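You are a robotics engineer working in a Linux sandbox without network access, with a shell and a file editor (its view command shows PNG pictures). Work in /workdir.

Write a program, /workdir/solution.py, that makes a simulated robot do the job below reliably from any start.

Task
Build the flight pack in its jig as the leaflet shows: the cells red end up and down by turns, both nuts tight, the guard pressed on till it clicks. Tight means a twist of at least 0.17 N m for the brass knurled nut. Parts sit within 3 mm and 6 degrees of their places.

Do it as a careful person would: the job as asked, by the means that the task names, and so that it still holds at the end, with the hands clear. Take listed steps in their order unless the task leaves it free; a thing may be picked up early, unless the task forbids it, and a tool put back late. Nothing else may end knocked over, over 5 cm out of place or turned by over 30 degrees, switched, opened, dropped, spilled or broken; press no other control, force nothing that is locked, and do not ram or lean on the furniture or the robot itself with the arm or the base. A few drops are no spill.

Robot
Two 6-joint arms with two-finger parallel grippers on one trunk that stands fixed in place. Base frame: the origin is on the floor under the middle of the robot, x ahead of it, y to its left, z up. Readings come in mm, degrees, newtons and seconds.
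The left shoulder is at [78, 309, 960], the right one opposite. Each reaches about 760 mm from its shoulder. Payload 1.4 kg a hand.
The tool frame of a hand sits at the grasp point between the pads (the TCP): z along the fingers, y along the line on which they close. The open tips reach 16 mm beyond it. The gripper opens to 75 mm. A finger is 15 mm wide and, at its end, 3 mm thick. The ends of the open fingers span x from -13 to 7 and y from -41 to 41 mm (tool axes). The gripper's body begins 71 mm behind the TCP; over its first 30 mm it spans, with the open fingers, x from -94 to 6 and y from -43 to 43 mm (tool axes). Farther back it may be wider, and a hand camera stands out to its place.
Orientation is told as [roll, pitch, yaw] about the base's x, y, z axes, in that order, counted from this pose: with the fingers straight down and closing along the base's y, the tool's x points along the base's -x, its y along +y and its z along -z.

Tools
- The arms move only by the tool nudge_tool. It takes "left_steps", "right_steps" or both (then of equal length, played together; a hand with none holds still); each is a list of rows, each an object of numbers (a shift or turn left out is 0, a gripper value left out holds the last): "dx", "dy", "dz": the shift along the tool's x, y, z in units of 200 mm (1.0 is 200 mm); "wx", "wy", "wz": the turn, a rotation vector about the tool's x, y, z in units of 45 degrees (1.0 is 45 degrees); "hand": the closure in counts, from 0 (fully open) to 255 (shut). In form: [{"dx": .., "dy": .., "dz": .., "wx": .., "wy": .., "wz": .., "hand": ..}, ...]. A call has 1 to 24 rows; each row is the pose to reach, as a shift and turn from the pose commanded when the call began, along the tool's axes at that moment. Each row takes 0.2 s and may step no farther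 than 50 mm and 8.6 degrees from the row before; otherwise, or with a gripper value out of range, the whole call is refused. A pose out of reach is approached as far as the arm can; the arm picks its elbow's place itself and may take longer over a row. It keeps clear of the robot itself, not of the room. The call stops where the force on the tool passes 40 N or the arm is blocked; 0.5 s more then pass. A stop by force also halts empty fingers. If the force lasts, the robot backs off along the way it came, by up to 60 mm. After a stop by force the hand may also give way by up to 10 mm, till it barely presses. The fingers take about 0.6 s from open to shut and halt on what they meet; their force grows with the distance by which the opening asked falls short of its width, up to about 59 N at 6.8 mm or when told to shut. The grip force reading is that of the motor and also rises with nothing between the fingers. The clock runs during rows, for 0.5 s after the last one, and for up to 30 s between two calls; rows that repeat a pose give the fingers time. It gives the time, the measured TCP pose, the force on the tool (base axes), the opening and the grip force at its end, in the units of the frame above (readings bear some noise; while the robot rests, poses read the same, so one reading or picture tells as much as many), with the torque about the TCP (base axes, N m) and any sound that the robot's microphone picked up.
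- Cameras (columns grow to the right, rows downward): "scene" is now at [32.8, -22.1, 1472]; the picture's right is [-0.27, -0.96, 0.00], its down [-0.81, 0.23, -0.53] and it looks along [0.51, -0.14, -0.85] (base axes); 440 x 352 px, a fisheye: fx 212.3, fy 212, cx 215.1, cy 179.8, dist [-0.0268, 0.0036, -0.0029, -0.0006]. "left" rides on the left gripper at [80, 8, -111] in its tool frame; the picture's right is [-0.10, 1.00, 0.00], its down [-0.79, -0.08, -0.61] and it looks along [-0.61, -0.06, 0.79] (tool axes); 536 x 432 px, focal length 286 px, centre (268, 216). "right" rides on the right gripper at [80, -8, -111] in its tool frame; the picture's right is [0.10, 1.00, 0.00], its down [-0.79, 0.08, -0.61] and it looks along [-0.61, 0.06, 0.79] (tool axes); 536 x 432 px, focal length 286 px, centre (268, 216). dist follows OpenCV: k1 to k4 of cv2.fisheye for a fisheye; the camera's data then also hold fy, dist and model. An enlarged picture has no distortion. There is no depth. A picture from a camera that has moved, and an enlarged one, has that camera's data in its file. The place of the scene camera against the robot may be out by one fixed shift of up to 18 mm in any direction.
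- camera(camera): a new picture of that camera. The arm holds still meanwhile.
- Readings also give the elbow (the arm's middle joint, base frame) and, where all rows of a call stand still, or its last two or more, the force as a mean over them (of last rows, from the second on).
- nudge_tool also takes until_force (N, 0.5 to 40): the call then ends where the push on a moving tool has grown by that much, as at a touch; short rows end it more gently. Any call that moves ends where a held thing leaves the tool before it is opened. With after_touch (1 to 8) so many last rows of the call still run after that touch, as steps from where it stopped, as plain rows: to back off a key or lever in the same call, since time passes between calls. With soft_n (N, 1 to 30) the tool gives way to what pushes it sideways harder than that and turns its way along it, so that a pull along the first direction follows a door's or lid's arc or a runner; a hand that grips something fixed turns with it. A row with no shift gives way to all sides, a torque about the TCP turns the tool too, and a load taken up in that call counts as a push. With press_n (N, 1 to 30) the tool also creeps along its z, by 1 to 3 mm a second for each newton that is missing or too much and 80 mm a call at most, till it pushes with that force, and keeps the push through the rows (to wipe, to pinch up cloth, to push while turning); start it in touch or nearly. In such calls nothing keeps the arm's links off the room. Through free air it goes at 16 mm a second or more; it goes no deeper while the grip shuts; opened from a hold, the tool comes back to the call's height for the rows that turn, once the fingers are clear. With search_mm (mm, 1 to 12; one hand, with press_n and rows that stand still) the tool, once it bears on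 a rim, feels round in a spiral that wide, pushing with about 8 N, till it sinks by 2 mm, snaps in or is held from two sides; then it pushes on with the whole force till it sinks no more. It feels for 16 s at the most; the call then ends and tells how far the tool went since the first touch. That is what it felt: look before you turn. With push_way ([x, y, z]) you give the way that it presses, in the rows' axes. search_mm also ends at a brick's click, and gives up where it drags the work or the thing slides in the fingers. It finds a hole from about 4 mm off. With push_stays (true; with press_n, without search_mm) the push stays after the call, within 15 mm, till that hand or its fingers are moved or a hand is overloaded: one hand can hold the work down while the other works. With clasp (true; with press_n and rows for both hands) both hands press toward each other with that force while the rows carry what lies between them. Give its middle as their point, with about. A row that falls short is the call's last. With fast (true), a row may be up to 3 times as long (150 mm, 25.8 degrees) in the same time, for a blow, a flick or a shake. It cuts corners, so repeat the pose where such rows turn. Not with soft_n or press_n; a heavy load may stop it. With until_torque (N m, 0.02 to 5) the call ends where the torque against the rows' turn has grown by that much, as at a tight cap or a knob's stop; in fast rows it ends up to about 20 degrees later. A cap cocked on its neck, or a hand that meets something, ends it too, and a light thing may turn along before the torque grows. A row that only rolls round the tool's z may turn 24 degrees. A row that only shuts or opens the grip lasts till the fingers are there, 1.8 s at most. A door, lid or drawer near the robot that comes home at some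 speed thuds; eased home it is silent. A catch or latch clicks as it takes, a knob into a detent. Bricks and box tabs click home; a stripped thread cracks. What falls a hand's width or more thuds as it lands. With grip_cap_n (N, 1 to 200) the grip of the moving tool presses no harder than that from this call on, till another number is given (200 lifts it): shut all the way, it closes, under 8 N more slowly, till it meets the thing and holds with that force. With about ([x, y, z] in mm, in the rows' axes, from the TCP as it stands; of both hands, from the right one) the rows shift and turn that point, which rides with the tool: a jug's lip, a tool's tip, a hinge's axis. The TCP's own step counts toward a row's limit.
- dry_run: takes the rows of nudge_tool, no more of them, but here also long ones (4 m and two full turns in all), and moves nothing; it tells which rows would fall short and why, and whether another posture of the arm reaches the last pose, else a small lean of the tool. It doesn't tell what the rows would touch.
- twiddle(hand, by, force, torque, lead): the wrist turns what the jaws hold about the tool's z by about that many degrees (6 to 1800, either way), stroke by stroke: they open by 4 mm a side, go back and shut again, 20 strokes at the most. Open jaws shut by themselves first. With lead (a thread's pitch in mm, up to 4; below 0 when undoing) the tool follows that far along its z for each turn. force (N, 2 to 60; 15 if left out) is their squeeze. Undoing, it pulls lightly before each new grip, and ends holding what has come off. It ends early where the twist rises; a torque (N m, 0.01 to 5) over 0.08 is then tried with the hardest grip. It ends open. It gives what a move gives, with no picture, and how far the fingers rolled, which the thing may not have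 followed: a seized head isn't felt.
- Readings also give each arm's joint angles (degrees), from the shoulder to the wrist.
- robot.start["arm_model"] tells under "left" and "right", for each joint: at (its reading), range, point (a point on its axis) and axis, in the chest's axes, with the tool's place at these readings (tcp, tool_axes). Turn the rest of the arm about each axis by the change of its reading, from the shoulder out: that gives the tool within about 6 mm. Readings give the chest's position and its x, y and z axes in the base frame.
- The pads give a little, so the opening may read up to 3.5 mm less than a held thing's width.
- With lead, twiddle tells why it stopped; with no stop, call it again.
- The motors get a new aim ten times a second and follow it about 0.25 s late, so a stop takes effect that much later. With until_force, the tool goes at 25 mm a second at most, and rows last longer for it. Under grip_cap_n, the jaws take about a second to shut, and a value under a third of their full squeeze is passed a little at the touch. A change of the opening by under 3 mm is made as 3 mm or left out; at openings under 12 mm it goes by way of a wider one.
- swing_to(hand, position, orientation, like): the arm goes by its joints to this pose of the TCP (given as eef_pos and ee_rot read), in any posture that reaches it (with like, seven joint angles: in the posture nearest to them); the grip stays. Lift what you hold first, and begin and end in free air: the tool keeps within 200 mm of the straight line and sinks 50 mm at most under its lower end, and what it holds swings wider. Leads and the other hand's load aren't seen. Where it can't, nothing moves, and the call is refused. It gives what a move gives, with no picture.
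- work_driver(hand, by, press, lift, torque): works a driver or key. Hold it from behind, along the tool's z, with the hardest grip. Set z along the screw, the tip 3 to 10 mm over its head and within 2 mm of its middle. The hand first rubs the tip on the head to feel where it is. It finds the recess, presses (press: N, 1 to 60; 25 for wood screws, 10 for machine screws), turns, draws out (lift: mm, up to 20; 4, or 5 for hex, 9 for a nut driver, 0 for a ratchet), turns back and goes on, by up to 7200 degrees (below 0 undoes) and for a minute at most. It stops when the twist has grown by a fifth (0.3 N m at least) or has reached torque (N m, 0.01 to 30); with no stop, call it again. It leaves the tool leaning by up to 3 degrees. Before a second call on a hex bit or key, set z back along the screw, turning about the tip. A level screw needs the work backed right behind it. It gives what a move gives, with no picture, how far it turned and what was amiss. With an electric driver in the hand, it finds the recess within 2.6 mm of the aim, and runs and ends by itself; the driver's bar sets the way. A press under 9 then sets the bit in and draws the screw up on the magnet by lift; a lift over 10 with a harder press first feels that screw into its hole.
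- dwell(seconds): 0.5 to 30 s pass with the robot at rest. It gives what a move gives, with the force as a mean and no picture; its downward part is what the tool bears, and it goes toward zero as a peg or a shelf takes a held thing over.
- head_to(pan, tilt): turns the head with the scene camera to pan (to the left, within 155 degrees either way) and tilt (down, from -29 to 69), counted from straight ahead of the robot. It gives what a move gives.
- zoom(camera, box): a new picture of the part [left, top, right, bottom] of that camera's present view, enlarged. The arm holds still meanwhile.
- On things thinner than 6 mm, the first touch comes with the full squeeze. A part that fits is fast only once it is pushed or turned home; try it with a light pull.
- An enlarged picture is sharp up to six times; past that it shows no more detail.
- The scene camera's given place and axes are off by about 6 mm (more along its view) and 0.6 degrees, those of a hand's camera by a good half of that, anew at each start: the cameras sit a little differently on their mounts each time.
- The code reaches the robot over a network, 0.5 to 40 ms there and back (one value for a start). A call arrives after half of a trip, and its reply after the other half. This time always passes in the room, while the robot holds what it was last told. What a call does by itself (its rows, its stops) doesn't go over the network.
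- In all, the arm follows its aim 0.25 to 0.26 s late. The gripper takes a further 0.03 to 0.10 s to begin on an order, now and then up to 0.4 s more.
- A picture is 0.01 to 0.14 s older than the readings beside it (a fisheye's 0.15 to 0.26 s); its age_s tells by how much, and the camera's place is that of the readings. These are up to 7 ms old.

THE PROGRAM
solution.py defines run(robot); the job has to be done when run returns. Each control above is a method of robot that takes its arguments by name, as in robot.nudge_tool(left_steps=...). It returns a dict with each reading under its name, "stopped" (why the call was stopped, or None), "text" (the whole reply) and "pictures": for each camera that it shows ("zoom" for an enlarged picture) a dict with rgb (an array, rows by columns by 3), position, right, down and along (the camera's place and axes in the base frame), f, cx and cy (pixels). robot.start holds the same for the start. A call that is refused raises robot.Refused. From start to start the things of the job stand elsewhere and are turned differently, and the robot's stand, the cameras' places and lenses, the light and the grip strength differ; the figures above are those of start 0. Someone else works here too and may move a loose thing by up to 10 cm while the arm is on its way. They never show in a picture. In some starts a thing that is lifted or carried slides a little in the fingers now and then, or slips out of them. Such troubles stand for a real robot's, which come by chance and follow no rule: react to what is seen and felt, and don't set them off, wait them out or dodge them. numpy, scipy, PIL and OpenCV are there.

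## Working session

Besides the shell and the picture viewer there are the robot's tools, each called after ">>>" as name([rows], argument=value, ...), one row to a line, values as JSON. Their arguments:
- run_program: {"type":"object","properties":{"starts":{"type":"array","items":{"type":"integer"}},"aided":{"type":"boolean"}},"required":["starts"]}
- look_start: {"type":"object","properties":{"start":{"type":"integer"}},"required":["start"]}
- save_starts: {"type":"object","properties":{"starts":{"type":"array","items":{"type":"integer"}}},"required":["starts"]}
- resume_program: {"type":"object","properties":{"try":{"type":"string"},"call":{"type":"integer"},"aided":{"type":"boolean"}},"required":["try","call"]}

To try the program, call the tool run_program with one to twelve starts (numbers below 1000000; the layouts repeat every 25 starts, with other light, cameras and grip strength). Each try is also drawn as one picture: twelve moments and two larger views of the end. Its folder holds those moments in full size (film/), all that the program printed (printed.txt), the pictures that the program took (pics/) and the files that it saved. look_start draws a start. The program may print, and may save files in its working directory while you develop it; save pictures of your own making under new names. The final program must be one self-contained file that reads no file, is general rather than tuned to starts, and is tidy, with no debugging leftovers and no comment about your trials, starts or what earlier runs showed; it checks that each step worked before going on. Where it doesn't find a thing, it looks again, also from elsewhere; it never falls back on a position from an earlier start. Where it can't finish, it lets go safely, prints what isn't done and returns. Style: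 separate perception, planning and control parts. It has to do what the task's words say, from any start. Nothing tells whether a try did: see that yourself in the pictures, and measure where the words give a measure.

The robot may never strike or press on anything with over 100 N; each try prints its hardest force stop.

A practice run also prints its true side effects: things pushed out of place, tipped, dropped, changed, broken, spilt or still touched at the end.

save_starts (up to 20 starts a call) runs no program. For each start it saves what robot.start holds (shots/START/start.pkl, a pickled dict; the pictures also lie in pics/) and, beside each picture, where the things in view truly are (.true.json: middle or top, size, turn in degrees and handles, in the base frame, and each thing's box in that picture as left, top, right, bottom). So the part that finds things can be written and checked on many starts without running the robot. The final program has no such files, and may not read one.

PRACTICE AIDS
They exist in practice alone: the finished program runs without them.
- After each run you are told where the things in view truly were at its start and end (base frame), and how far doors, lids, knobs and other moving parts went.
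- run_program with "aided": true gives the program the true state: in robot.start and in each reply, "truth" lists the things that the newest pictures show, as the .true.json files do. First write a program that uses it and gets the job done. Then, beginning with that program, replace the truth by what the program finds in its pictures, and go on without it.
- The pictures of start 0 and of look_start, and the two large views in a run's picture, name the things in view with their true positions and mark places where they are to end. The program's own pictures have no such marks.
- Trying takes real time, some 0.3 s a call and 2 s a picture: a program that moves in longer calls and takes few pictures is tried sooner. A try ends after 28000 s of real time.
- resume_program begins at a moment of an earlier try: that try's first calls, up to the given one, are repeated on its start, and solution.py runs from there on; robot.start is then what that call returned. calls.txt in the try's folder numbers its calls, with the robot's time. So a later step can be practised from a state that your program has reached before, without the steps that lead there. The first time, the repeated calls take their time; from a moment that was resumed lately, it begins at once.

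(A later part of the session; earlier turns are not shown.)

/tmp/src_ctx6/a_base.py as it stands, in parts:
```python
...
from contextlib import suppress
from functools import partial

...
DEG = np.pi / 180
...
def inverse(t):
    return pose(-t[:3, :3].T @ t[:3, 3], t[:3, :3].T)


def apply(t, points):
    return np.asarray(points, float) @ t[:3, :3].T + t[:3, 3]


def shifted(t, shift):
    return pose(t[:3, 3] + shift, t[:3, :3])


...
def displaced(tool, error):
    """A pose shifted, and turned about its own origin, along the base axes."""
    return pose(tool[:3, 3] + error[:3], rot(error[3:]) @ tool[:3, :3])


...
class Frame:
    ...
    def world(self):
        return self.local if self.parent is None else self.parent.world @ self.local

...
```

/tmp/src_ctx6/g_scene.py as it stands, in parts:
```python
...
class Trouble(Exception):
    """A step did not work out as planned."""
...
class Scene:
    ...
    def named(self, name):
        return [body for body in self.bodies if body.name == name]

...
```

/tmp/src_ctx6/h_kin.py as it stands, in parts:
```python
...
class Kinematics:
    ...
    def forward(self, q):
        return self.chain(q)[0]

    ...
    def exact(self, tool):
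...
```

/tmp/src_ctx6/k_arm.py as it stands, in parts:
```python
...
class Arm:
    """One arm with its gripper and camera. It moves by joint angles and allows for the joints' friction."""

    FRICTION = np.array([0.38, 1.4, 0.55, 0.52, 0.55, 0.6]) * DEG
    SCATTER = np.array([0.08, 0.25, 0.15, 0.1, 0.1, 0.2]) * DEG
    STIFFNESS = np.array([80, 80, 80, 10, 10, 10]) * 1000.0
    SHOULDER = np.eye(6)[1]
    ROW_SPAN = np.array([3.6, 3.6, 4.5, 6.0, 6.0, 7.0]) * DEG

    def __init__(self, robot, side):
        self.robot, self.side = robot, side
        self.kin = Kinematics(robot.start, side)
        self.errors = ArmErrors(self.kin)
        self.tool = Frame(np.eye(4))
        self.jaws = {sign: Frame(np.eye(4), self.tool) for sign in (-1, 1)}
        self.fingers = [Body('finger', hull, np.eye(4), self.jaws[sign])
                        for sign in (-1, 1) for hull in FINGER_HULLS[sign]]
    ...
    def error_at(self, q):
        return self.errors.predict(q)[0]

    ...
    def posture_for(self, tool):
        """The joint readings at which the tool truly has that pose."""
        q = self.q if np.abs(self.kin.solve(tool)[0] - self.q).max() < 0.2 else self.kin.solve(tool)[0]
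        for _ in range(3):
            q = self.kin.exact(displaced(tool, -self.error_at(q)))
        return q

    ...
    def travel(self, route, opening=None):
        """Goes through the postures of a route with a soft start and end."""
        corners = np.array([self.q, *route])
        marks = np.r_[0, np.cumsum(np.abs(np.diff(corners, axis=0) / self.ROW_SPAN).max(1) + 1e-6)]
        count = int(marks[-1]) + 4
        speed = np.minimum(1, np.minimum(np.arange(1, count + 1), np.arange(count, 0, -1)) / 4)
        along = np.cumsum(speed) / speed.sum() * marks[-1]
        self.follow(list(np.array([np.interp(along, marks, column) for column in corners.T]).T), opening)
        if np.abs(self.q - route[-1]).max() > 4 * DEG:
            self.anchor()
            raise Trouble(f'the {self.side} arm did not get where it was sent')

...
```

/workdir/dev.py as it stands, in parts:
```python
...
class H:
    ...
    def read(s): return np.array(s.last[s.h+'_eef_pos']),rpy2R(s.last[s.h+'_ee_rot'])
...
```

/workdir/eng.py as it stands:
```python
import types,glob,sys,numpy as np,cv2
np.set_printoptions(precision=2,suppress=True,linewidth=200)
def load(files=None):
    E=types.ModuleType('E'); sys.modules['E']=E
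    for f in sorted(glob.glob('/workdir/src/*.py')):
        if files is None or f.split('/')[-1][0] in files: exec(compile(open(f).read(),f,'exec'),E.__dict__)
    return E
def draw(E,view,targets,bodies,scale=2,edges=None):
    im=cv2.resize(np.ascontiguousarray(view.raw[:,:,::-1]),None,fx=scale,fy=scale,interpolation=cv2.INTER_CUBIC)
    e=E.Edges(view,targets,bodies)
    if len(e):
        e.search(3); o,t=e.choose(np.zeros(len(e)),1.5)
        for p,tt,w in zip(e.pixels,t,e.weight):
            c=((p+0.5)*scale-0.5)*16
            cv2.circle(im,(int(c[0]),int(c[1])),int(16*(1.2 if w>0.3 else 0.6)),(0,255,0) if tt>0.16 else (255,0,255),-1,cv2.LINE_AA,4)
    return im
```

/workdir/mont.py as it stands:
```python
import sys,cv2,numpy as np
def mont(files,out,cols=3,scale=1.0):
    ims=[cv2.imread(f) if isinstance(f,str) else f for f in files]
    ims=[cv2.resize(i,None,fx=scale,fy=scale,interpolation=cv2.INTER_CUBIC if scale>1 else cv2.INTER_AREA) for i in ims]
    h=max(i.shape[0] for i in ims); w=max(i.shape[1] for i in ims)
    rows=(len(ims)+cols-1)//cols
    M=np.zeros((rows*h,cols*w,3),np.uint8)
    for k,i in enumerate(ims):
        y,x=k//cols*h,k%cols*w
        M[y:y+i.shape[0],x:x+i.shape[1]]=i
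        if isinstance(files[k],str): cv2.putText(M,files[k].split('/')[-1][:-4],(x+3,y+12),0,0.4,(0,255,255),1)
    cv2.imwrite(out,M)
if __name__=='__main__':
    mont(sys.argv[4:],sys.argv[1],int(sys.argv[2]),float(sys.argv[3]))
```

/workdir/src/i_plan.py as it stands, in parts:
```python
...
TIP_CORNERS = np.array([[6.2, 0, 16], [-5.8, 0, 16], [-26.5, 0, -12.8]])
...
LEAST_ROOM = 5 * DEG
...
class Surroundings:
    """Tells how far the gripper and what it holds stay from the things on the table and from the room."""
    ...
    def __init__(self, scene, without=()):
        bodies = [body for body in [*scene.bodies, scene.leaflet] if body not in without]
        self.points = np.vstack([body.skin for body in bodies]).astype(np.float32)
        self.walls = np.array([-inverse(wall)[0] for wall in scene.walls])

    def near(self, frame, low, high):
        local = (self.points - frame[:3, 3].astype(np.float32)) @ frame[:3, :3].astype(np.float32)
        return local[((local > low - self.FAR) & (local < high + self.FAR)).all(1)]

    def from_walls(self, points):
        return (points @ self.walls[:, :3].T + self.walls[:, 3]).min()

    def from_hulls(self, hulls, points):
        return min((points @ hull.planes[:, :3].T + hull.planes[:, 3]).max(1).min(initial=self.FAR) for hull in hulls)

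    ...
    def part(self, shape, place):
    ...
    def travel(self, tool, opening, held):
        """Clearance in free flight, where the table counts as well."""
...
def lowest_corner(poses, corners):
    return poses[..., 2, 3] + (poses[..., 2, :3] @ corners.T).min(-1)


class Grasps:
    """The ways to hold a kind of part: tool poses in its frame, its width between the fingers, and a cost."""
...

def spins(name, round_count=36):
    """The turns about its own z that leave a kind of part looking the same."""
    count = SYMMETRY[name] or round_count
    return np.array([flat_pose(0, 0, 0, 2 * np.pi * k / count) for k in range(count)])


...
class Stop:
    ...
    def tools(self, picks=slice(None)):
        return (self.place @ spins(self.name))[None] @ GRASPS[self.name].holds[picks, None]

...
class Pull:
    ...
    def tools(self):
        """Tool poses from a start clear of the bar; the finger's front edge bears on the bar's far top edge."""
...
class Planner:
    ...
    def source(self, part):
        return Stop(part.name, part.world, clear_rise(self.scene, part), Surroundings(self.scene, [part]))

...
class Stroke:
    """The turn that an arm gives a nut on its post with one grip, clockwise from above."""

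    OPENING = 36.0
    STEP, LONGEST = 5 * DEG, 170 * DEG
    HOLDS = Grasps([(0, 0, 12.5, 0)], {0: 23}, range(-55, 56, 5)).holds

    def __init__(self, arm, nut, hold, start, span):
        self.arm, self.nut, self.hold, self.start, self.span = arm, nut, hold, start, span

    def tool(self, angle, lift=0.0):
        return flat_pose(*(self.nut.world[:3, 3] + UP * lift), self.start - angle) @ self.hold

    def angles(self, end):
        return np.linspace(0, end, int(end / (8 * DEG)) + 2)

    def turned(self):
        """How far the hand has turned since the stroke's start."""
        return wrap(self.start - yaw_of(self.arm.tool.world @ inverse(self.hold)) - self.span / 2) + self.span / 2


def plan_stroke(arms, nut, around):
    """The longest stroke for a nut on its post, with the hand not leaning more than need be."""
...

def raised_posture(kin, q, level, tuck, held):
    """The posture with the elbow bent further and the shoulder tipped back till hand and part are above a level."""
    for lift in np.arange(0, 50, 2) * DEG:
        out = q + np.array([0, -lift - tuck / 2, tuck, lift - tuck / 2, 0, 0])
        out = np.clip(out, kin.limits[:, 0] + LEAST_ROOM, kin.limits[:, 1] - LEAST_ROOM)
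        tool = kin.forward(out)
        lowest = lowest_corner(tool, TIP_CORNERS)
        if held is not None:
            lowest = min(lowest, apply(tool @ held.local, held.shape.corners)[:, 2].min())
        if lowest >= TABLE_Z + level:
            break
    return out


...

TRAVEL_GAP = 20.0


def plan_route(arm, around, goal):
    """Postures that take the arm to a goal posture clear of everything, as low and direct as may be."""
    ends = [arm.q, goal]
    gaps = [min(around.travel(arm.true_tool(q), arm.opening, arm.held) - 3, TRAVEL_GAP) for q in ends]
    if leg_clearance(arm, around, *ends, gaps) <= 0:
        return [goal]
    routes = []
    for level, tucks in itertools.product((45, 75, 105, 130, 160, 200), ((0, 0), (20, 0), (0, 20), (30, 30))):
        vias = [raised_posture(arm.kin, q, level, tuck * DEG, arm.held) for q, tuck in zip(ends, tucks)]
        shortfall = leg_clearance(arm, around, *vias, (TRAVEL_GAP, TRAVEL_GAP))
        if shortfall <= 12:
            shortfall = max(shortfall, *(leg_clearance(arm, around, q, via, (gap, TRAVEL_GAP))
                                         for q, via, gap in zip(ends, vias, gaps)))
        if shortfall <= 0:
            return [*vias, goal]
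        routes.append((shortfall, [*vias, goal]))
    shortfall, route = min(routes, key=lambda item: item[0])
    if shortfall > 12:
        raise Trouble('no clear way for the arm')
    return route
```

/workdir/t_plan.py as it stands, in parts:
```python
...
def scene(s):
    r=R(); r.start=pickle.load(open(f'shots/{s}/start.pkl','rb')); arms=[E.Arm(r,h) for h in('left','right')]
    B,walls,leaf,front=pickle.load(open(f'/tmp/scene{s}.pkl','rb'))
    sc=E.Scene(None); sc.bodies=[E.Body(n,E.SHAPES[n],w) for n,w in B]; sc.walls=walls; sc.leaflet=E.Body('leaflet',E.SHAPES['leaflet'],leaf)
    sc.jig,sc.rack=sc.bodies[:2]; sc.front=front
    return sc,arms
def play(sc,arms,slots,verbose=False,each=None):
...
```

```bash
cd /workdir; python3 - <<'E'
p='src/i_plan.py'; s=open(p).read()
def rep(a,b,n=1):
    global s
    assert s.count(a)==n,(a,s.count(a)); s=s.replace(a,b)
rep("self.points = np.vstack([body.skin for body in bodies]).astype(np.float32)","self.points = np.vstack([body.skin for body in bodies]).T.astype(np.float32, order='C')")
old=s[s.index("    def near(self"):s.index("    def from_walls")]
rep(old,'''    def near(self, frame, low, high):
        """The points near a box, in its frame."""
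        back = inverse(frame).astype(np.float32)
        local = back[:3, :3] @ self.points + back[:3, 3:]
        return local[:, ((local > low[:, None] - self.FAR) & (local < high[:, None] + self.FAR)).all(0)].T

''')
rep("return min((points @ hull.planes[:, :3].T + hull.planes[:, 3]).max(1).min(initial=self.FAR) for hull in hulls)",
    "return min((hull.planes[:, :3] @ points.T + hull.planes[:, 3:]).max(0).min(initial=self.FAR) for hull in hulls)")
rep('''def spins(name, round_count=36):''','''@cache
def spins(name, round_count=36):''')
rep("OPENING = 36.0","OPENING = 44.0"); rep("Grasps([(0, 0, 12.5, 0)], {0: 23}","Grasps([(0, 0, 14, 0)], {0: 23}")
rep('''    def turned(self):''','''    def way_back(self, start):
        """Postures that take the open fingers back in an arch, well above the cover."""
        arch = [(start * (1 - share), 10 * np.sin(np.pi * share) ** 0.7) for share in np.linspace(0.05, 0.95, 13)]
        return [self.arm.posture_for(self.tool(angle, lift)) for angle, lift in [*arch, (0, 0)]]

    def turned(self):''')
old=s[s.index("def raised_posture("):]
rep(old,'''TRAVEL_GAP = 20.0
ROW_SPAN = np.array([3.6, 3.6, 4.5, 6.0, 6.0, 7.0]) * DEG
LEAST_SHOULDER = -12 * DEG
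SWING_FIRST = np.array([0.85, 0.15, 0.15, 0.15, 0.5, 0.5])


def row_marks(route):
    """After how many rows each posture of a route is reached."""
    return np.r_[0, np.cumsum(np.abs(np.diff(route, axis=0) / ROW_SPAN).max(1) + 1e-6)]


def raised_posture(kin, q, level, tuck, held):
    """The posture with the elbow bent further and the shoulder tipped back till hand and part are above a level."""
    for lift in np.arange(0, 50, 2) * DEG:
        out = q + np.array([0, -lift - tuck / 2, tuck, lift - tuck / 2, 0, 0])
        out[2] += min(0, out[1] - LEAST_SHOULDER)
        out[1] = max(out[1], LEAST_SHOULDER)
        out = np.clip(out, kin.limits[:, 0] + LEAST_ROOM, kin.limits[:, 1] - LEAST_ROOM)
        tool = kin.forward(out)
        lowest = lowest_corner(tool, TIP_CORNERS)
        if held is not None:
            lowest = min(lowest, apply(tool @ held.local, held.shape.corners)[:, 2].min())
        if lowest >= TABLE_Z + level:
            break
    return out


def route_shortfall(arm, around, route, limit):
    """How much the clearance along a route falls short of what is wanted; less is wanted near its ends."""
    lengths = np.r_[0, np.cumsum(np.abs(np.diff(route, axis=0) * (500, 500, 450, 300, 260, 130)).sum(1) + 1e-6)]
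    along = np.linspace(0, lengths[-1], int(lengths[-1] / 14) + 2)
    track = np.c_[route, [arm.error_at(q) for q in route]]
    track = np.array([np.interp(along, lengths, column) for column in track.T]).T

    def gap(k):
        return around.travel(displaced(arm.kin.forward(track[k, :6]), track[k, 6:]), arm.opening, arm.held)

    wanted = np.minimum(np.minimum(gap(0) + 0.2 * along, gap(-1) + 0.2 * along[::-1]) - 3, TRAVEL_GAP)
    shortfall = 0.0
    for k in np.argsort(np.arange(len(along)) % 6, kind='stable'):
        shortfall = max(shortfall, wanted[k] - gap(k))
        if shortfall > limit:
            break
    return shortfall


def plan_route(arm, around, goal):
    """Postures that take the arm to a goal posture clear of everything, as low and direct as may be."""
    routes = [[arm.q, goal]]
    for level, tucks in itertools.product((45, 75, 105, 130, 160, 200), ((0, 0), (20, 0), (0, 20), (35, 35))):
        first, last = (raised_posture(arm.kin, q, level, tuck * DEG, arm.held) for q, tuck in zip(routes[0], tucks))
        inner, outer = sorted((first, last), key=lambda q: q[1])
        routes += [[arm.q, first, last, goal], [arm.q, first, inner + (outer - inner) * SWING_FIRST, last, goal]]
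    best, limit = None, 12.0
    for route in sorted(routes, key=lambda route: row_marks(route)[-1]):
        shortfall = route_shortfall(arm, around, route, limit)
        if shortfall < limit:
            best, limit = route[1:], shortfall
        if limit <= 0:
            break
    if best is None:
        raise Trouble('no clear way for the arm')
    return best
''')
open(p,'w').write(s)
p='src/a_base.py'; s=open(p).read(); rep("from functools import partial","from functools import cache, partial"); open(p,'w').write(s)
p='src/k_arm.py'; s=open(p).read()
rep("    ROW_SPAN = np.array([3.6, 3.6, 4.5, 6.0, 6.0, 7.0]) * DEG\n","")
rep("marks = np.r_[0, np.cumsum(np.abs(np.diff(corners, axis=0) / self.ROW_SPAN).max(1) + 1e-6)]","marks = row_marks(corners)")
open(p,'w').write(s)
E
cat > t_route.py <<'E'
import sys,time,numpy as np
from t_plan import *
for s in map(int,sys.argv[1:]):
    t0=time.time(); sc,arms=scene(s); print('start',s,sc.jig.world[:2,3].round()); stats=[]
    for a in arms: a.q=a.park_posture; a.parked=True
    def go(arm,goal,what):
        t=time.time(); around=E.Surroundings(sc,[arm.held])
        try:
            r=E.plan_route(arm,around,goal); full=[arm.q,*r]; sh=E.route_shortfall(arm,around,full,99)
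            stats.append((E.row_marks(full)[-1],len(r),sh,time.time()-t,min(q[1] for q in full)/E.DEG))
            if sh>3: print('     tight',what,round(sh))
        except E.Trouble as e: print('     NO ROUTE',what,(arm.q/E.DEG).round(),(goal/E.DEG).round())
        arm.q=goal; arm.tool.local=arm.kin.forward(goal); arm.parked=goal is arm.park_posture
    def each(t):
        arm=t.arm
        for o in arms:
            if o is not arm and not o.parked: go(o,o.park_posture,'park')
        if isinstance(t,E.Pull):
            go(arm,arm.kin.exact(E.shifted(t.tools()[0],E.UP*30)),'pull'); arm.opening=0; arm.q=arm.kin.exact(E.shifted(t.tools()[-1],E.UP*30)); return
        go(arm,arm.kin.exact(E.shifted(t.part.world@t.hold,E.UP*t.source.rise)),'to '+t.part.name)
        old=t.part.local; t.part.parent=arm.tool; t.part.local=E.inverse(t.hold); arm.held=t.part; arm.opening=t.width
        go(arm,arm.kin.exact(E.shifted(t.place@t.hold,E.UP*t.target.rise)),'with '+t.part.name)
        t.part.parent=None; t.part.local=old; arm.held=None; arm.opening=t.leave_opening
        arm.q=arm.kin.exact(E.shifted(t.place@t.hold,E.UP*30))
    legs=play(sc,arms,E.SLOTS,False,each); out=[]
    for nut in sc.named('nut'):
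        if nut.parent is None: continue
        st=E.plan_stroke(arms,nut,E.Surroundings(sc,[nut]))
        out.append((st.arm.side,round(st.span/E.DEG),round(np.degrees(np.arccos(-st.hold[2,2])))))
    S=np.array(stats); print('   legs',legs,'flights %d rows %d, plan %.0fs, min j2 %d'%(len(S),S[:,0].sum(),S[:,3].sum(),S[:,4].min()),'strokes',out,'%.0fs'%(time.time()-t0))
E
(python3 t_route.py 0 1 2 3 4 5 6 7 8 9 > /tmp/s1.txt 2>&1 & python3 t_route.py 10 11 12 13 14 15 16 17 18 19 > /tmp/s2.txt 2>&1; wait); cat /tmp/s1.txt /tmp/s2.txt | cut -c1-200
```

```text
start 0 [ 562.0 -109.0]
   cell [510.0 178.0] 91 -> r 8.9 (l45 y50 rm9 op18) (l45 y80 rm19 op18) x0 0.4s
   cell [567.0 127.0] 91 -> r 8.7 (l45 y40 rm7 op18) (l45 y80 rm20 op18) x0 0.2s
   cell [566.0 179.0] 91 VIA [448.0 -17.0] l 4.7 (l20 y-9 rm18 op18) (l19 y-71 rm21 op18) x0 2.5s
   cover [ 654.0 -378.0] 93 PULL r 15.1 (l40 y0 rm16 op0) [ 70.0 -13.5] ang 30 2.6s
   legs 15 flights 31 rows 592, plan 11s, min j2 -12 strokes [('right', 125, 45), ('right', 145, 25)] 19s
start 1 [529.0 -77.0]
   cell [482.0 210.0] 90 -> r 7.9 (l44 y49 rm8 op18) (l45 y89 rm21 op18) x0 0.3s
   cell [538.0 210.0] 90 VIA [442.0   3.0] l 3.8 (l-5 y89 rm18 op18) (l-5 y64 rm19 op18) x0 2.6s
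   board [ 625.0 -295.0] -31 -> r 8.0 (l44 y59 rm6 op18) (l44 y0 rm38 op18) x26 0.0s
     tight to board 8
     tight with board 8
   guard [450.0 282.0] 101 -> l 8.3 (l45 y10 rm33 op17) (l44 y0 rm8 op17) x0 0.0s
   legs 14 flights 35 rows 747, plan 12s, min j2 -12 strokes [('right', 170, 10), ('left', 125, 40)] 18s
start 2 [554.0  34.0]
     tight park 4
   cell [563.0 269.0] 90 VIA [408.0 -21.0] l 6.5 (l-10 y-110 rm16 op18) (l-9 y57 rm21 op18) x0 2.2s
   cover [ 620.0 -200.0] -86 PULL r 17.3 (l34 y3 rm17 op0) [70.0 13.5] ang 30 2.5s
   cover [ 600.0 -196.0] -116 VIA [445.0   6.0] r 8.1 (l30 y63 rm14 op12) (l29 y72 rm31 op18) x0 1.7s
   legs 16 flights 34 rows 641, plan 11s, min j2 -6 strokes [('right', 125, 40), ('left', 135, 30)] 22s
start 3 [556.0 -45.0]
     tight to cell 7
   cell [565.0 189.0] 90 VIA [403.0  94.0] l 7.7 (l-15 y99 rm15 op18) (l-15 y-129 rm32 op18) x0 2.5s
   cell [566.0 241.0] 90 VIA [401.0  73.0] l 5.6 (l19 y-10 rm21 op18) (l19 y-65 rm38 op18) x0 2.1s
   cover [ 671.0 -342.0] -90 PULL r 12.0 (l49 y2 rm19 op0) [-70.0  13.5] ang 45 2.4s
     tight pull 7
   cover [ 643.0 -353.0] -45 VIA [ 408.0 -419.0] r 8.2 (l30 y-45 rm14 op18) (l30 y-91 rm33 op18) x-29 1.7s
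   guard [502.0 331.0] 55 -> l 7.5 (l44 y-34 rm45 op17) (l45 y0 rm10 op11) x0 0.0s
   legs 17 flights 40 rows 824, plan 12s, min j2 -12 strokes [('right', 140, 30), ('left', 125, 45)] 24s
start 4 [521.0 145.0]
     tight with cell 3
   board [ 624.0 -106.0] 97 VIA [387.0  81.0] r 8.6 (l30 y6 rm7 op7) (l29 y7 rm24 op18) x25 1.7s
   cover [ 556.0 -148.0] -109 VIA [406.0  72.0] r 4.9 (l14 y71 rm16 op12) (l14 y73 rm23 op18) x29 2.7s
   legs 15 flights 34 rows 705, plan 8s, min j2 -10 strokes [('left', 170, 5), ('left', 145, 25)] 17s
start 5 [534.0  -0.0]
   shell [434.0  50.0] 78 VIA [416.0  21.0] l 7.6 (l4 y-101 rm24 op18) (l4 y64 rm18 op18) x0 5.5s
   cell [546.0 287.0] 89 -> l 8.4 (l39 y-70 rm24 op18) (l40 y-80 rm12 op18) x0 0.2s
     tight with cover 10
   legs 14 flights 30 rows 647, plan 9s, min j2 -5 strokes [('right', 140, 30), ('left', 140, 30)] 18s
start 6 [521.0  -6.0]
     tight with cell 3
   cell [474.0 281.0] 90 -> l 7.2 (l39 y-9 rm45 op18) (l40 y-80 rm15 op18) x0 0.1s
   FAIL no cover was found 0s []
   legs 12 flights 29 rows 563, plan 8s, min j2 -12 strokes [('left', 145, 25), ('right', 150, 20)] 12s
start 7 [558.0  35.0]
   shell [447.0 -88.0] -125 -> r 7.5 (l40 y54 rm42 op18) (l40 y90 rm9 op18) x59 0.0s
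     tight park 6
   cell [566.0 270.0] 90 VIA [449.0 -23.0] l 7.1 (l20 y10 rm21 op18) (l20 y-20 rm21 op18) x0 2.1s
   board [ 562.0 -261.0] 35 VIA [ 411.0 -370.0] r 10.8 (l-14 y124 rm7 op18) (l-14 y-7 rm22 op18) x26 2.1s
   cover [ 664.0 -289.0] -160 VIA [433.0 -77.0] r 9.6 (l30 y20 rm16 op18) (l29 y77 rm41 op18) x29 1.5s
   guard [588.0 383.0] 15 VIA [445.0 443.0] l 8.2 (l20 y15 rm16 op18) (l20 y-47 rm36 op18) x0 1.1s
   legs 17 flights 39 rows 778, plan 11s, min j2 -12 strokes [('right', 125, 45), ('left', 140, 35)] 22s
start 8 [519.0 143.0]
   board [414.0  69.0] 147 VIA [377.0 363.0] l 4.8 (l-1 y-123 rm35 op18) (l0 y-8 rm41 op18) x25 4.1s
   cover [ 628.0 -162.0] 23 VIA [375.0 101.0] r 5.3 (l25 y23 rm17 op18) (l24 y89 rm28 op18) x-30 2.6s
   legs 15 flights 32 rows 686, plan 8s, min j2 -10 strokes [('left', 140, 20), ('left', 170, 5)] 18s
start 9 [515.0  75.0]
   board [ 615.0 -190.0] -42 -> r 7.0 (l47 y47 rm26 op18) (l40 y0 rm19 op7) x26 0.0s
   cover [ 628.0 -164.0] -62 PULL r 8.9 (l39 y9 rm13 op0) [52.0 13.5] ang 45 3.0s
   legs 14 flights 29 rows 529, plan 8s, min j2 -3 strokes [('left', 125, 35), ('left', 170, 5)] 15s
start 10 [554.0  24.0]
     tight park 4
   cell [566.0 311.0] 89 VIA [422.0  -7.0] l 6.4 (l-10 y109 rm16 op18) (l-10 y-144 rm22 op18) x0 2.7s
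   cover [ 616.0 -324.0] 74 PULL r 11.0 (l50 y-28 rm31 op0) [-52.0 -13.5] ang 30 2.6s
   cover [ 595.0 -312.0] 44 VIA [ 444.0 -266.0] r 8.3 (l19 y43 rm15 op18) (l20 y80 rm38 op18) x-14 1.8s
   legs 16 flights 34 rows 708, plan 12s, min j2 -6 strokes [('left', 130, 30), ('right', 135, 45)] 23s
start 11 [485.0 101.0]
     tight with cell 3
   cover [ 611.0 -148.0] -57 PULL r 9.4 (l35 y22 rm20 op0) [-70.0  13.5] ang 30 3.4s
     tight pull 6
   cover [ 598.0 -163.0] -27 -> l 8.1 (l40 y-27 rm8 op18) (l39 y-90 rm29 op18) x-71 0.0s
   legs 14 flights 29 rows 578, plan 9s, min j2 -12 strokes [('left', 155, 15), ('left', 170, 0)] 17s
start 12 [526.0 -72.0]
   cell [536.0 215.0] 90 -> l 8.8 (l44 y-70 rm30 op18) (l44 y-80 rm14 op18) x0 0.3s
   cell [480.0 216.0] 90 -> r 7.4 (l50 y49 rm13 op18) (l50 y89 rm24 op18) x0 0.1s
     tight with board 10
   cover [ 581.0 -412.0] 15 VIA [ 448.0 -214.0] r 5.2 (l19 y14 rm19 op18) (l19 y99 rm25 op18) x-14 2.2s
   guard [390.0 232.0] 102 -> l 7.5 (l44 y12 rm23 op17) (l44 y0 rm10 op17) x0 0.0s
   legs 14 flights 33 rows 660, plan 10s, min j2 -12 strokes [('left', 135, 45), ('right', 170, 10)] 15s
start 13 [559.0 -26.0]
   cell [566.0 209.0] 90 VIA [411.0  -6.0] l 8.5 (l-15 y100 rm16 op18) (l-15 y-141 rm23 op18) x0 2.5s
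   cell [565.0 261.0] 90 VIA [399.0  43.0] l 6.3 (l20 y10 rm21 op18) (l19 y54 rm23 op18) x0 2.1s
   board [ 625.0 -283.0] 0 VIA [ 469.0 -306.0] r 9.6 (l32 y0 rm16 op18) (l29 y-52 rm40 op18) x26 1.5s
     tight to board 3
   cover [ 663.0 -309.0] 56 VIA [ 410.0 -419.0] r 9.9 (l-30 y-123 rm6 op18) (l-29 y88 rm36 op18) x-29 1.6s
   legs 17 flights 41 rows 787, plan 12s, min j2 0 strokes [('left', 115, 35), ('right', 135, 35)] 23s
start 14 [558.0 -29.0]
   shell [ 440.0 -320.0] -67 -> r 7.7 (l-25 y-66 rm11 op18) (l-25 y-90 rm14 op18) x59 0.1s
   cell [566.0 207.0] 90 VIA [409.0  -6.0] l 8.2 (l-14 y99 rm16 op18) (l-15 y-141 rm24 op18) x0 2.3s
   cell [566.0 259.0] 90 VIA [437.0 -12.0] l 6.0 (l20 y-10 rm21 op18) (l20 y-77 rm23 op18) x0 1.9s
   board [ 621.0 -341.0] -27 VIA [ 456.0 -458.0] r 10.8 (l28 y-26 rm10 op18) (l34 y-58 rm41 op18) x25 1.5s
   cover [ 603.0 -271.0] -101 -> r 11.4 (l49 y79 rm6 op18) (l50 y89 rm10 op18) x-30 1.3s
   legs 16 flights 39 rows 761, plan 10s, min j2 0 strokes [('left', 115, 35), ('right', 130, 30)] 21s
start 15 [551.0  45.0]
     tight park 4
   board [ 501.0 -307.0] 47 VIA [ 421.0 -395.0] r 9.2 (l4 y46 rm17 op18) (l0 y-78 rm33 op18) x26 1.1s
   cover [ 669.0 -184.0] -39 PULL r 10.2 (l35 y16 rm15 op0) [-70.0  13.5] ang 30 2.3s
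   cover [ 661.0 -203.0] -9 VIA [ 431.0 -157.0] r 10.1 (l30 y-8 rm14 op18) (l29 y104 rm22 op18) x-29 1.5s
   legs 16 flights 36 rows 677, plan 9s, min j2 -2 strokes [('right', 120, 40), ('left', 140, 25)] 17s
start 16 [489.0 114.0]
     tight with cell 3
   board [431.0 -39.0] -176 VIA [387.0  49.0] r 5.2 (l-3 y4 rm17 op18) (l0 y108 rm17 op18) x26 2.7s
   cover [ 595.0 -157.0] -33 -> l 7.3 (l40 y-33 rm12 op18) (l39 y-90 rm28 op18) x-72 0.0s
   legs 14 flights 30 rows 587, plan 9s, min j2 -10 strokes [('left', 170, 0), ('left', 170, 15)] 15s
start 17 [499.0 100.0]
   board [490.0 -51.0] 89 VIA [360.0  17.0] r 7.2 (l15 y89 rm14 op18) (l14 y80 rm28 op18) x25 3.3s
   spacer [ 418.0 -136.0] 91 VIA [410.0 504.0] l 7.2 (l27 y-89 rm22 op18) (l30 y-29 rm42 op18) x59 5.7s
     NO ROUTE with spacer [ 43.0  52.0  70.0  39.0  70.0 -43.0] [-45.0  31.0 112.0  28.0  61.0 -72.0]
     tight with cell 3
   legs 15 flights 32 rows 713, plan 9s, min j2 -12 strokes [('left', 170, 0), ('left', 145, 25)] 21s
start 18 [556.0 -41.0]
   cell [565.0 194.0] 90 VIA [408.0  -6.0] l 7.9 (l-15 y99 rm15 op18) (l-15 y-141 rm24 op18) x0 2.3s
   cell [565.0 246.0] 90 VIA [394.0 -76.0] l 5.7 (l19 y0 rm21 op18) (l19 y-33 rm22 op18) x0 2.0s
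   cover [ 617.0 -263.0] -69 PULL r 15.1 (l35 y0 rm14 op0) [52.0 13.5] ang 45 2.3s
   cover [ 581.0 -262.0] -114 VIA [ 450.0 -415.0] r 9.2 (l30 y66 rm13 op18) (l30 y-100 rm33 op18) x-45 2.1s
   guard [448.0 290.0] 64 -> l 7.3 (l45 y-25 rm35 op17) (l44 y0 rm11 op17) x0 0.0s
   legs 17 flights 40 rows 855, plan 12s, min j2 -3 strokes [('left', 125, 45), ('right', 135, 30)] 24s
start 19 [513.0   1.0]
   board [ 465.0 -117.0] 18 VIA [ 433.0 -446.0] r 6.4 (l1 y108 rm22 op18) (l0 y46 rm27 op18) x26 2.1s
   cover [ 593.0 -279.0] 71 VIA [ 376.0 -120.0] r 7.4 (l-5 y-109 rm11 op18) (l-4 y98 rm35 op18) x-14 2.5s
   legs 15 flights 35 rows 708, plan 8s, min j2 0 strokes [('left', 155, 15), ('right', 150, 15)] 17s
```

```bash
cd /workdir; ls; wc -l src/*.py; cat harness.py
```

```text
__pycache__
ba.py
cal1.py
cal2.pkl
cal2.py
dev.py
dump_true.py
eng.py
fing1.py
fing2.py
harness.py
kin.py
models.py
mont.py
ortho.py
pics
plot.py
runs
shots
solution.py
src
start0
stiff.py
t_dbg.py
t_find.py
t_hull.py
t_id.py
t_id2.py
t_plan.py
t_route.py
t_scene.py
verb
   143 src/a_base.py
   191 src/b_shapes.py
    10 src/c_colours.py
   111 src/d_parts.py
   279 src/e_fit.py
   142 src/f_find.py
   261 src/g_scene.py
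    86 src/g_track.py
    91 src/h_kin.py
   498 src/i_plan.py
   275 src/k_arm.py
   315 src/l_hands.py
   143 src/m_job.py
  2545 total
import sys,time,pickle,copyreg,io,zlib,traceback,numpy as np,cv2
sys.path.insert(0,'/workdir')
import eng
from mont import mont
T0=time.time(); E=eng.load(); D=np.repeat([1,E.DEG],3)
np.set_printoptions(precision=1,suppress=True,linewidth=250,floatmode='fixed',sign='-')
LOG=None
def log(*a):
    global LOG
    if LOG is None: LOG=open('trace.txt','w')
    print(*[' '.join(str(x).split()).replace('[ ','[') for x in a],file=LOG,flush=True)
NM=dict(cell='lithium cell',shell='cell shell',spacer='orange spacer frame',board='green contact board',cover='blue pack cover',nut='brass knurled nut',guard='red connector guard',jig='jig')
class Robot:
    def __init__(s,robot,base=0): s.r=robot; s.n=base; s.start=robot.start; s.Refused=robot.Refused; s.last=robot.start; s.truth=robot.start.get('truth'); s.keep=None; s.t=robot.start.get('time_s',0); s.hist=[]
    def __getattr__(s,n):
        def f(**k):
            r=getattr(s.r,n)(**k); s.n+=1; s.t=r.get('time_s',s.t)
            if r.get('stopped') or 'heard' in r.get('text',''): log('!!',s.n,n,str(r.get('stopped'))[:110],[l for l in r['text'].split('\n') if 'heard' in l],r.get('left_width'),r.get('right_width'))
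            if r.get('truth'): s.truth=r['truth']
            if n not in('camera','zoom'):
                with open('moves.pkl','ab') as f: pickle.dump((s.n,n,k,{a:b for a,b in r.items() if a not in('pictures','truth')},s.__dict__.pop('note',None)),f)
            if s.keep is not None: s.keep.append(r)
            return r
        return f
class P(pickle.Pickler):
    def persistent_id(s,o):
        if isinstance(o,Robot): return ('robot',)
        for k,v in E.SHAPES.items():
            if o is v: return ('shape',k)
        for k,v in enumerate(E.SLOTS):
            if o is v: return ('slot',k)
class U(pickle.Unpickler):
    def persistent_load(s,p): return s.robot if p[0]=='robot' else E.SHAPES[p[1]] if p[0]=='shape' else E.SLOTS[p[1]]
def dumps(obj):
    f=io.BytesIO(); P(f).dump(obj); return f.getvalue()
def loads(b,robot):
    u=U(io.BytesIO(b)); u.robot=robot; return u.load()
def save(robot,obj): open(f'ck_{robot.n:04d}.pkl','wb').write(zlib.compress(dumps(obj),1))
def load(path,robot): return loads(zlib.decompress(open(path,'rb').read()),robot)
def show(fit,name,scale=1):
    ims=[eng.draw(E,v,fit.targets,fit.bodies,scale) for v in fit.views]; mont(ims,name+'.jpg',len(ims))
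def tw(a,b): return E.displacement(a,b)/D
class Replay:
    Refused=KeyError
    def __init__(s,replies): s.replies=list(replies)
    def __getattr__(s,n): return lambda **k: s.replies.pop(0)
def reload(path):
    blob,replies,truth=pickle.loads(zlib.decompress(open(path,'rb').read()))
    return loads(blob,Replay(replies))+(truth,)
def brief(b): return '%s%s y%d t%d'%(b.name,b.centre.round().astype(int).tolist(),E.yaw_of(b.world)/E.DEG,E.tilt_of(b.world)/E.DEG)
def true_of(robot,b):
    c=[t for t in robot.truth or [] if t['name']==NM.get(b.name)]
    if not c: return ''
    t=min(c,key=lambda t:np.linalg.norm(t['centre']-b.centre)); return 'T%s y%d t%d'%([int(v) for v in t['centre']],t['yaw'],t['tilt'])
def desc(t):
    f=lambda T,o:'(l%d y%d rm%d op%d)'%(np.degrees(np.arcsin(-T[2,0])),np.degrees(np.arctan2(-T[0,1],T[1,1])),np.degrees(t.arm.kin.solve(T)[1]),o)
    if isinstance(t,E.Pull): return 'PULL %s %.1f %s %s ang %d'%(t.arm.side[0],t.cost,f(t.tools()[0],0),t.contact,round(t.angle/E.DEG))
    return '%s %s %.1f %s %s x%d'%('->' if t.slot else 'VIA %s'%(t.place[:2,3].round(),),t.arm.side[0],t.cost,f(t.source.place@t.hold,t.take_opening-t.width),f(t.place@t.hold,t.leave_opening-t.width),E.apply(t.hold,E.TIP)[0])
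def trace(robot,pics=True):
    note_commands(robot)
    def wrap(cls,name,after=None,dump=None,before=None):
        old=getattr(cls,name)
        def f(self,*a,**k):
            n=robot.n; ctx=before(self,*a,**k) if before else None
            if dump: blob=dumps((self,a,k)); outer=robot.keep; robot.keep=[]
            r=err=None
            try: r=old(self,*a,**k)
            except Exception as e: err=e; raise
            finally:
                if dump:
                    if err or dump(self,r,*a,**k): open('%s%04d.pkl'%(name[:4],robot.n),'wb').write(zlib.compress(pickle.dumps((blob,robot.keep,robot.truth)),1))
                    robot.keep=None if outer is None else outer+robot.keep
                if err: log(f'{name} [{n}-{robot.n}] RAISED',repr(err)[:100])
            if after: log(f'{name} [{n}-{robot.n} t{robot.t:.0f}]',*(after(self,r,ctx,*a,**k) if before else after(self,r,*a,**k)))
            return r
        setattr(cls,name,f)
    def obs(self,fit,ctx,arm,part,*a,**k):
        if pics: show(fit,'o%04d'%robot.n)
        marks=[(*fit.support(b),b.name) for b in fit.targets[1:]]; marks=[m for m in marks if m[1]>40]
        return (part.name,'sup %.2f/%d'%fit.support(part),'tool',tw(ctx[0],arm.tool.world),'part',E.twist_between(ctx[1],part.local)/D,'worst %.2f/%d %s'%min(marks) if marks else '')
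    wrap(E.Tracker,'observe',obs,lambda self,fit,arm,part,*a,**k:fit.support(part)[0]<0.5,lambda self,arm,part,*a,**k:(arm.tool.world,part.local))
    tot=lambda fit:'%.2f/%d'%(lambda s:(s[0]@s[1]/s[1].sum(),s[1].sum()))(np.array([fit.support(b) for b in fit.targets]).T)
    wrap(E.Tracker,'place_camera',lambda self,fit,ctx,arm:(tot(fit),E.twist_between(ctx,arm.camera.local)/D),before=lambda self,arm:arm.camera.local)
    wrap(E.Tracker,'place_hand',lambda self,fit,arm:(tot(fit),tw(arm.read,arm.tool.world)),lambda *a:False)
    wrap(E.Tracker,'locate',lambda self,r,arm,part:(brief(part),true_of(robot,part)))
    wrap(E.Scene,'take_stock',lambda self,r,*a:(len(self.bodies),[brief(b) for b in self.loose() if b.name!='cell' or not b.lies_on(self.rack)]))
    wrap(E.Job,'regroup',None,None)
    old_stock=E.Scene.take_stock
    sm=lambda self,r,arm,seat,*a,**k:(r if r is not None else '',seat.miss(seat.part.world)/D,'F',np.array(arm.reading('contact_force')))
    for n in('bring','swing','lower','engage','slide_home','press_till_click'): wrap(E.Hands,n,sm)
    wrap(E.Hands,'align',lambda self,r,arm,seat,*a,**k:(seat.landing(arm)[0],'h %.1f'%(seat.height-seat.entry)))
    wrap(E.Hands,'grasp',lambda self,r,plan:(plan.part.name,'w',plan.arm.opening,'miss',E.twist_between(plan.hold,E.inverse(plan.part.local))/D))
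    for n in('rock','put_down','pull','back_off','look_round'): wrap(E.Hands,n,lambda *a:())
    wrap(E.Hands,'wind',lambda self,r,st,watch:('%d/%d'%(r[0]/E.DEG,st.span/E.DEG),type(r[1]).__name__,'h %.2f'%(st.nut.home[2,3]-E.COVER_TOP),'back',tw(st.tool(0),st.arm.tool.world)[:3],true_of(robot,st.nut)))
    wrap(E.Hands,'screw',lambda self,r,nut,**k:('%d'%(r/E.DEG),'h %.2f'%(nut.home[2,3]-E.COVER_TOP)))
    wrap(E.Planner,'next_move',lambda self,r,slot:(brief(r.part),desc(r),'real %d'%(time.time()-T0)))
    old_fill,old_regroup=E.Job.fill,E.Job.regroup
    def fill(self,slot): save(robot,self); log('== fill',slot.name,E.SLOTS.index(slot),'ck',robot.n); return old_fill(self,slot)
    E.Job.fill=fill
    old_over=E.Scene.overview
    def stock(self,chart,slot=None):
        blob=dumps((self,chart.views,slot)); outer=robot.keep; robot.keep=[]
        try: return old_stock(self,chart,slot)
        finally: open('stock%04d.pkl'%robot.n,'wb').write(zlib.compress(pickle.dumps((blob,robot.keep,robot.truth)),1)); robot.keep=outer
    E.Scene.take_stock=stock
def go(robot,ck=None,stop_at=None,pics=True):
    """Runs the job, or the rest of it from a checkpoint, with a trace."""
    base=int(ck[-8:-4]) if ck else 0
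    robot=Robot(robot,base); trace(robot,pics)
    J=load(ck,robot) if ck else E.Job(robot)
    if ck: J.prepare=lambda:None
    old=E.Job.insist
    def insist(self,slot,step):
        if slot is stop_at: raise E.Trouble('end of the test')
        if ck and slot in self.filled and step.__name__=='fill': return self.filled[slot]
        return old(self,slot,step)
    E.Job.insist=insist
    if ck: del J.prepare; E.Job.prepare=lambda self:None
    try:
        try: J.build()
        except (E.Trouble,robot.Refused) as t: print('Stopped:',t)
        J.finish()
    except Exception: log(traceback.format_exc()); raise
    robot.camera(camera='scene'); log('end',robot.n,robot.t,'real',time.time()-T0); print('calls',robot.n,'t',robot.t,'real %d'%(time.time()-T0))

def moves(path):
    out=[]
    with open(path,'rb') as f:
        try:
            while 1: out.append(pickle.load(f))
        except EOFError: return out
def note_commands(robot):
    old=E.Arm.nudge
    def nudge(self,rows,**k):
        robot.note=(self.side,self.command,self.lags.copy()); return old(self,rows,**k)
    E.Arm.nudge=nudge
```

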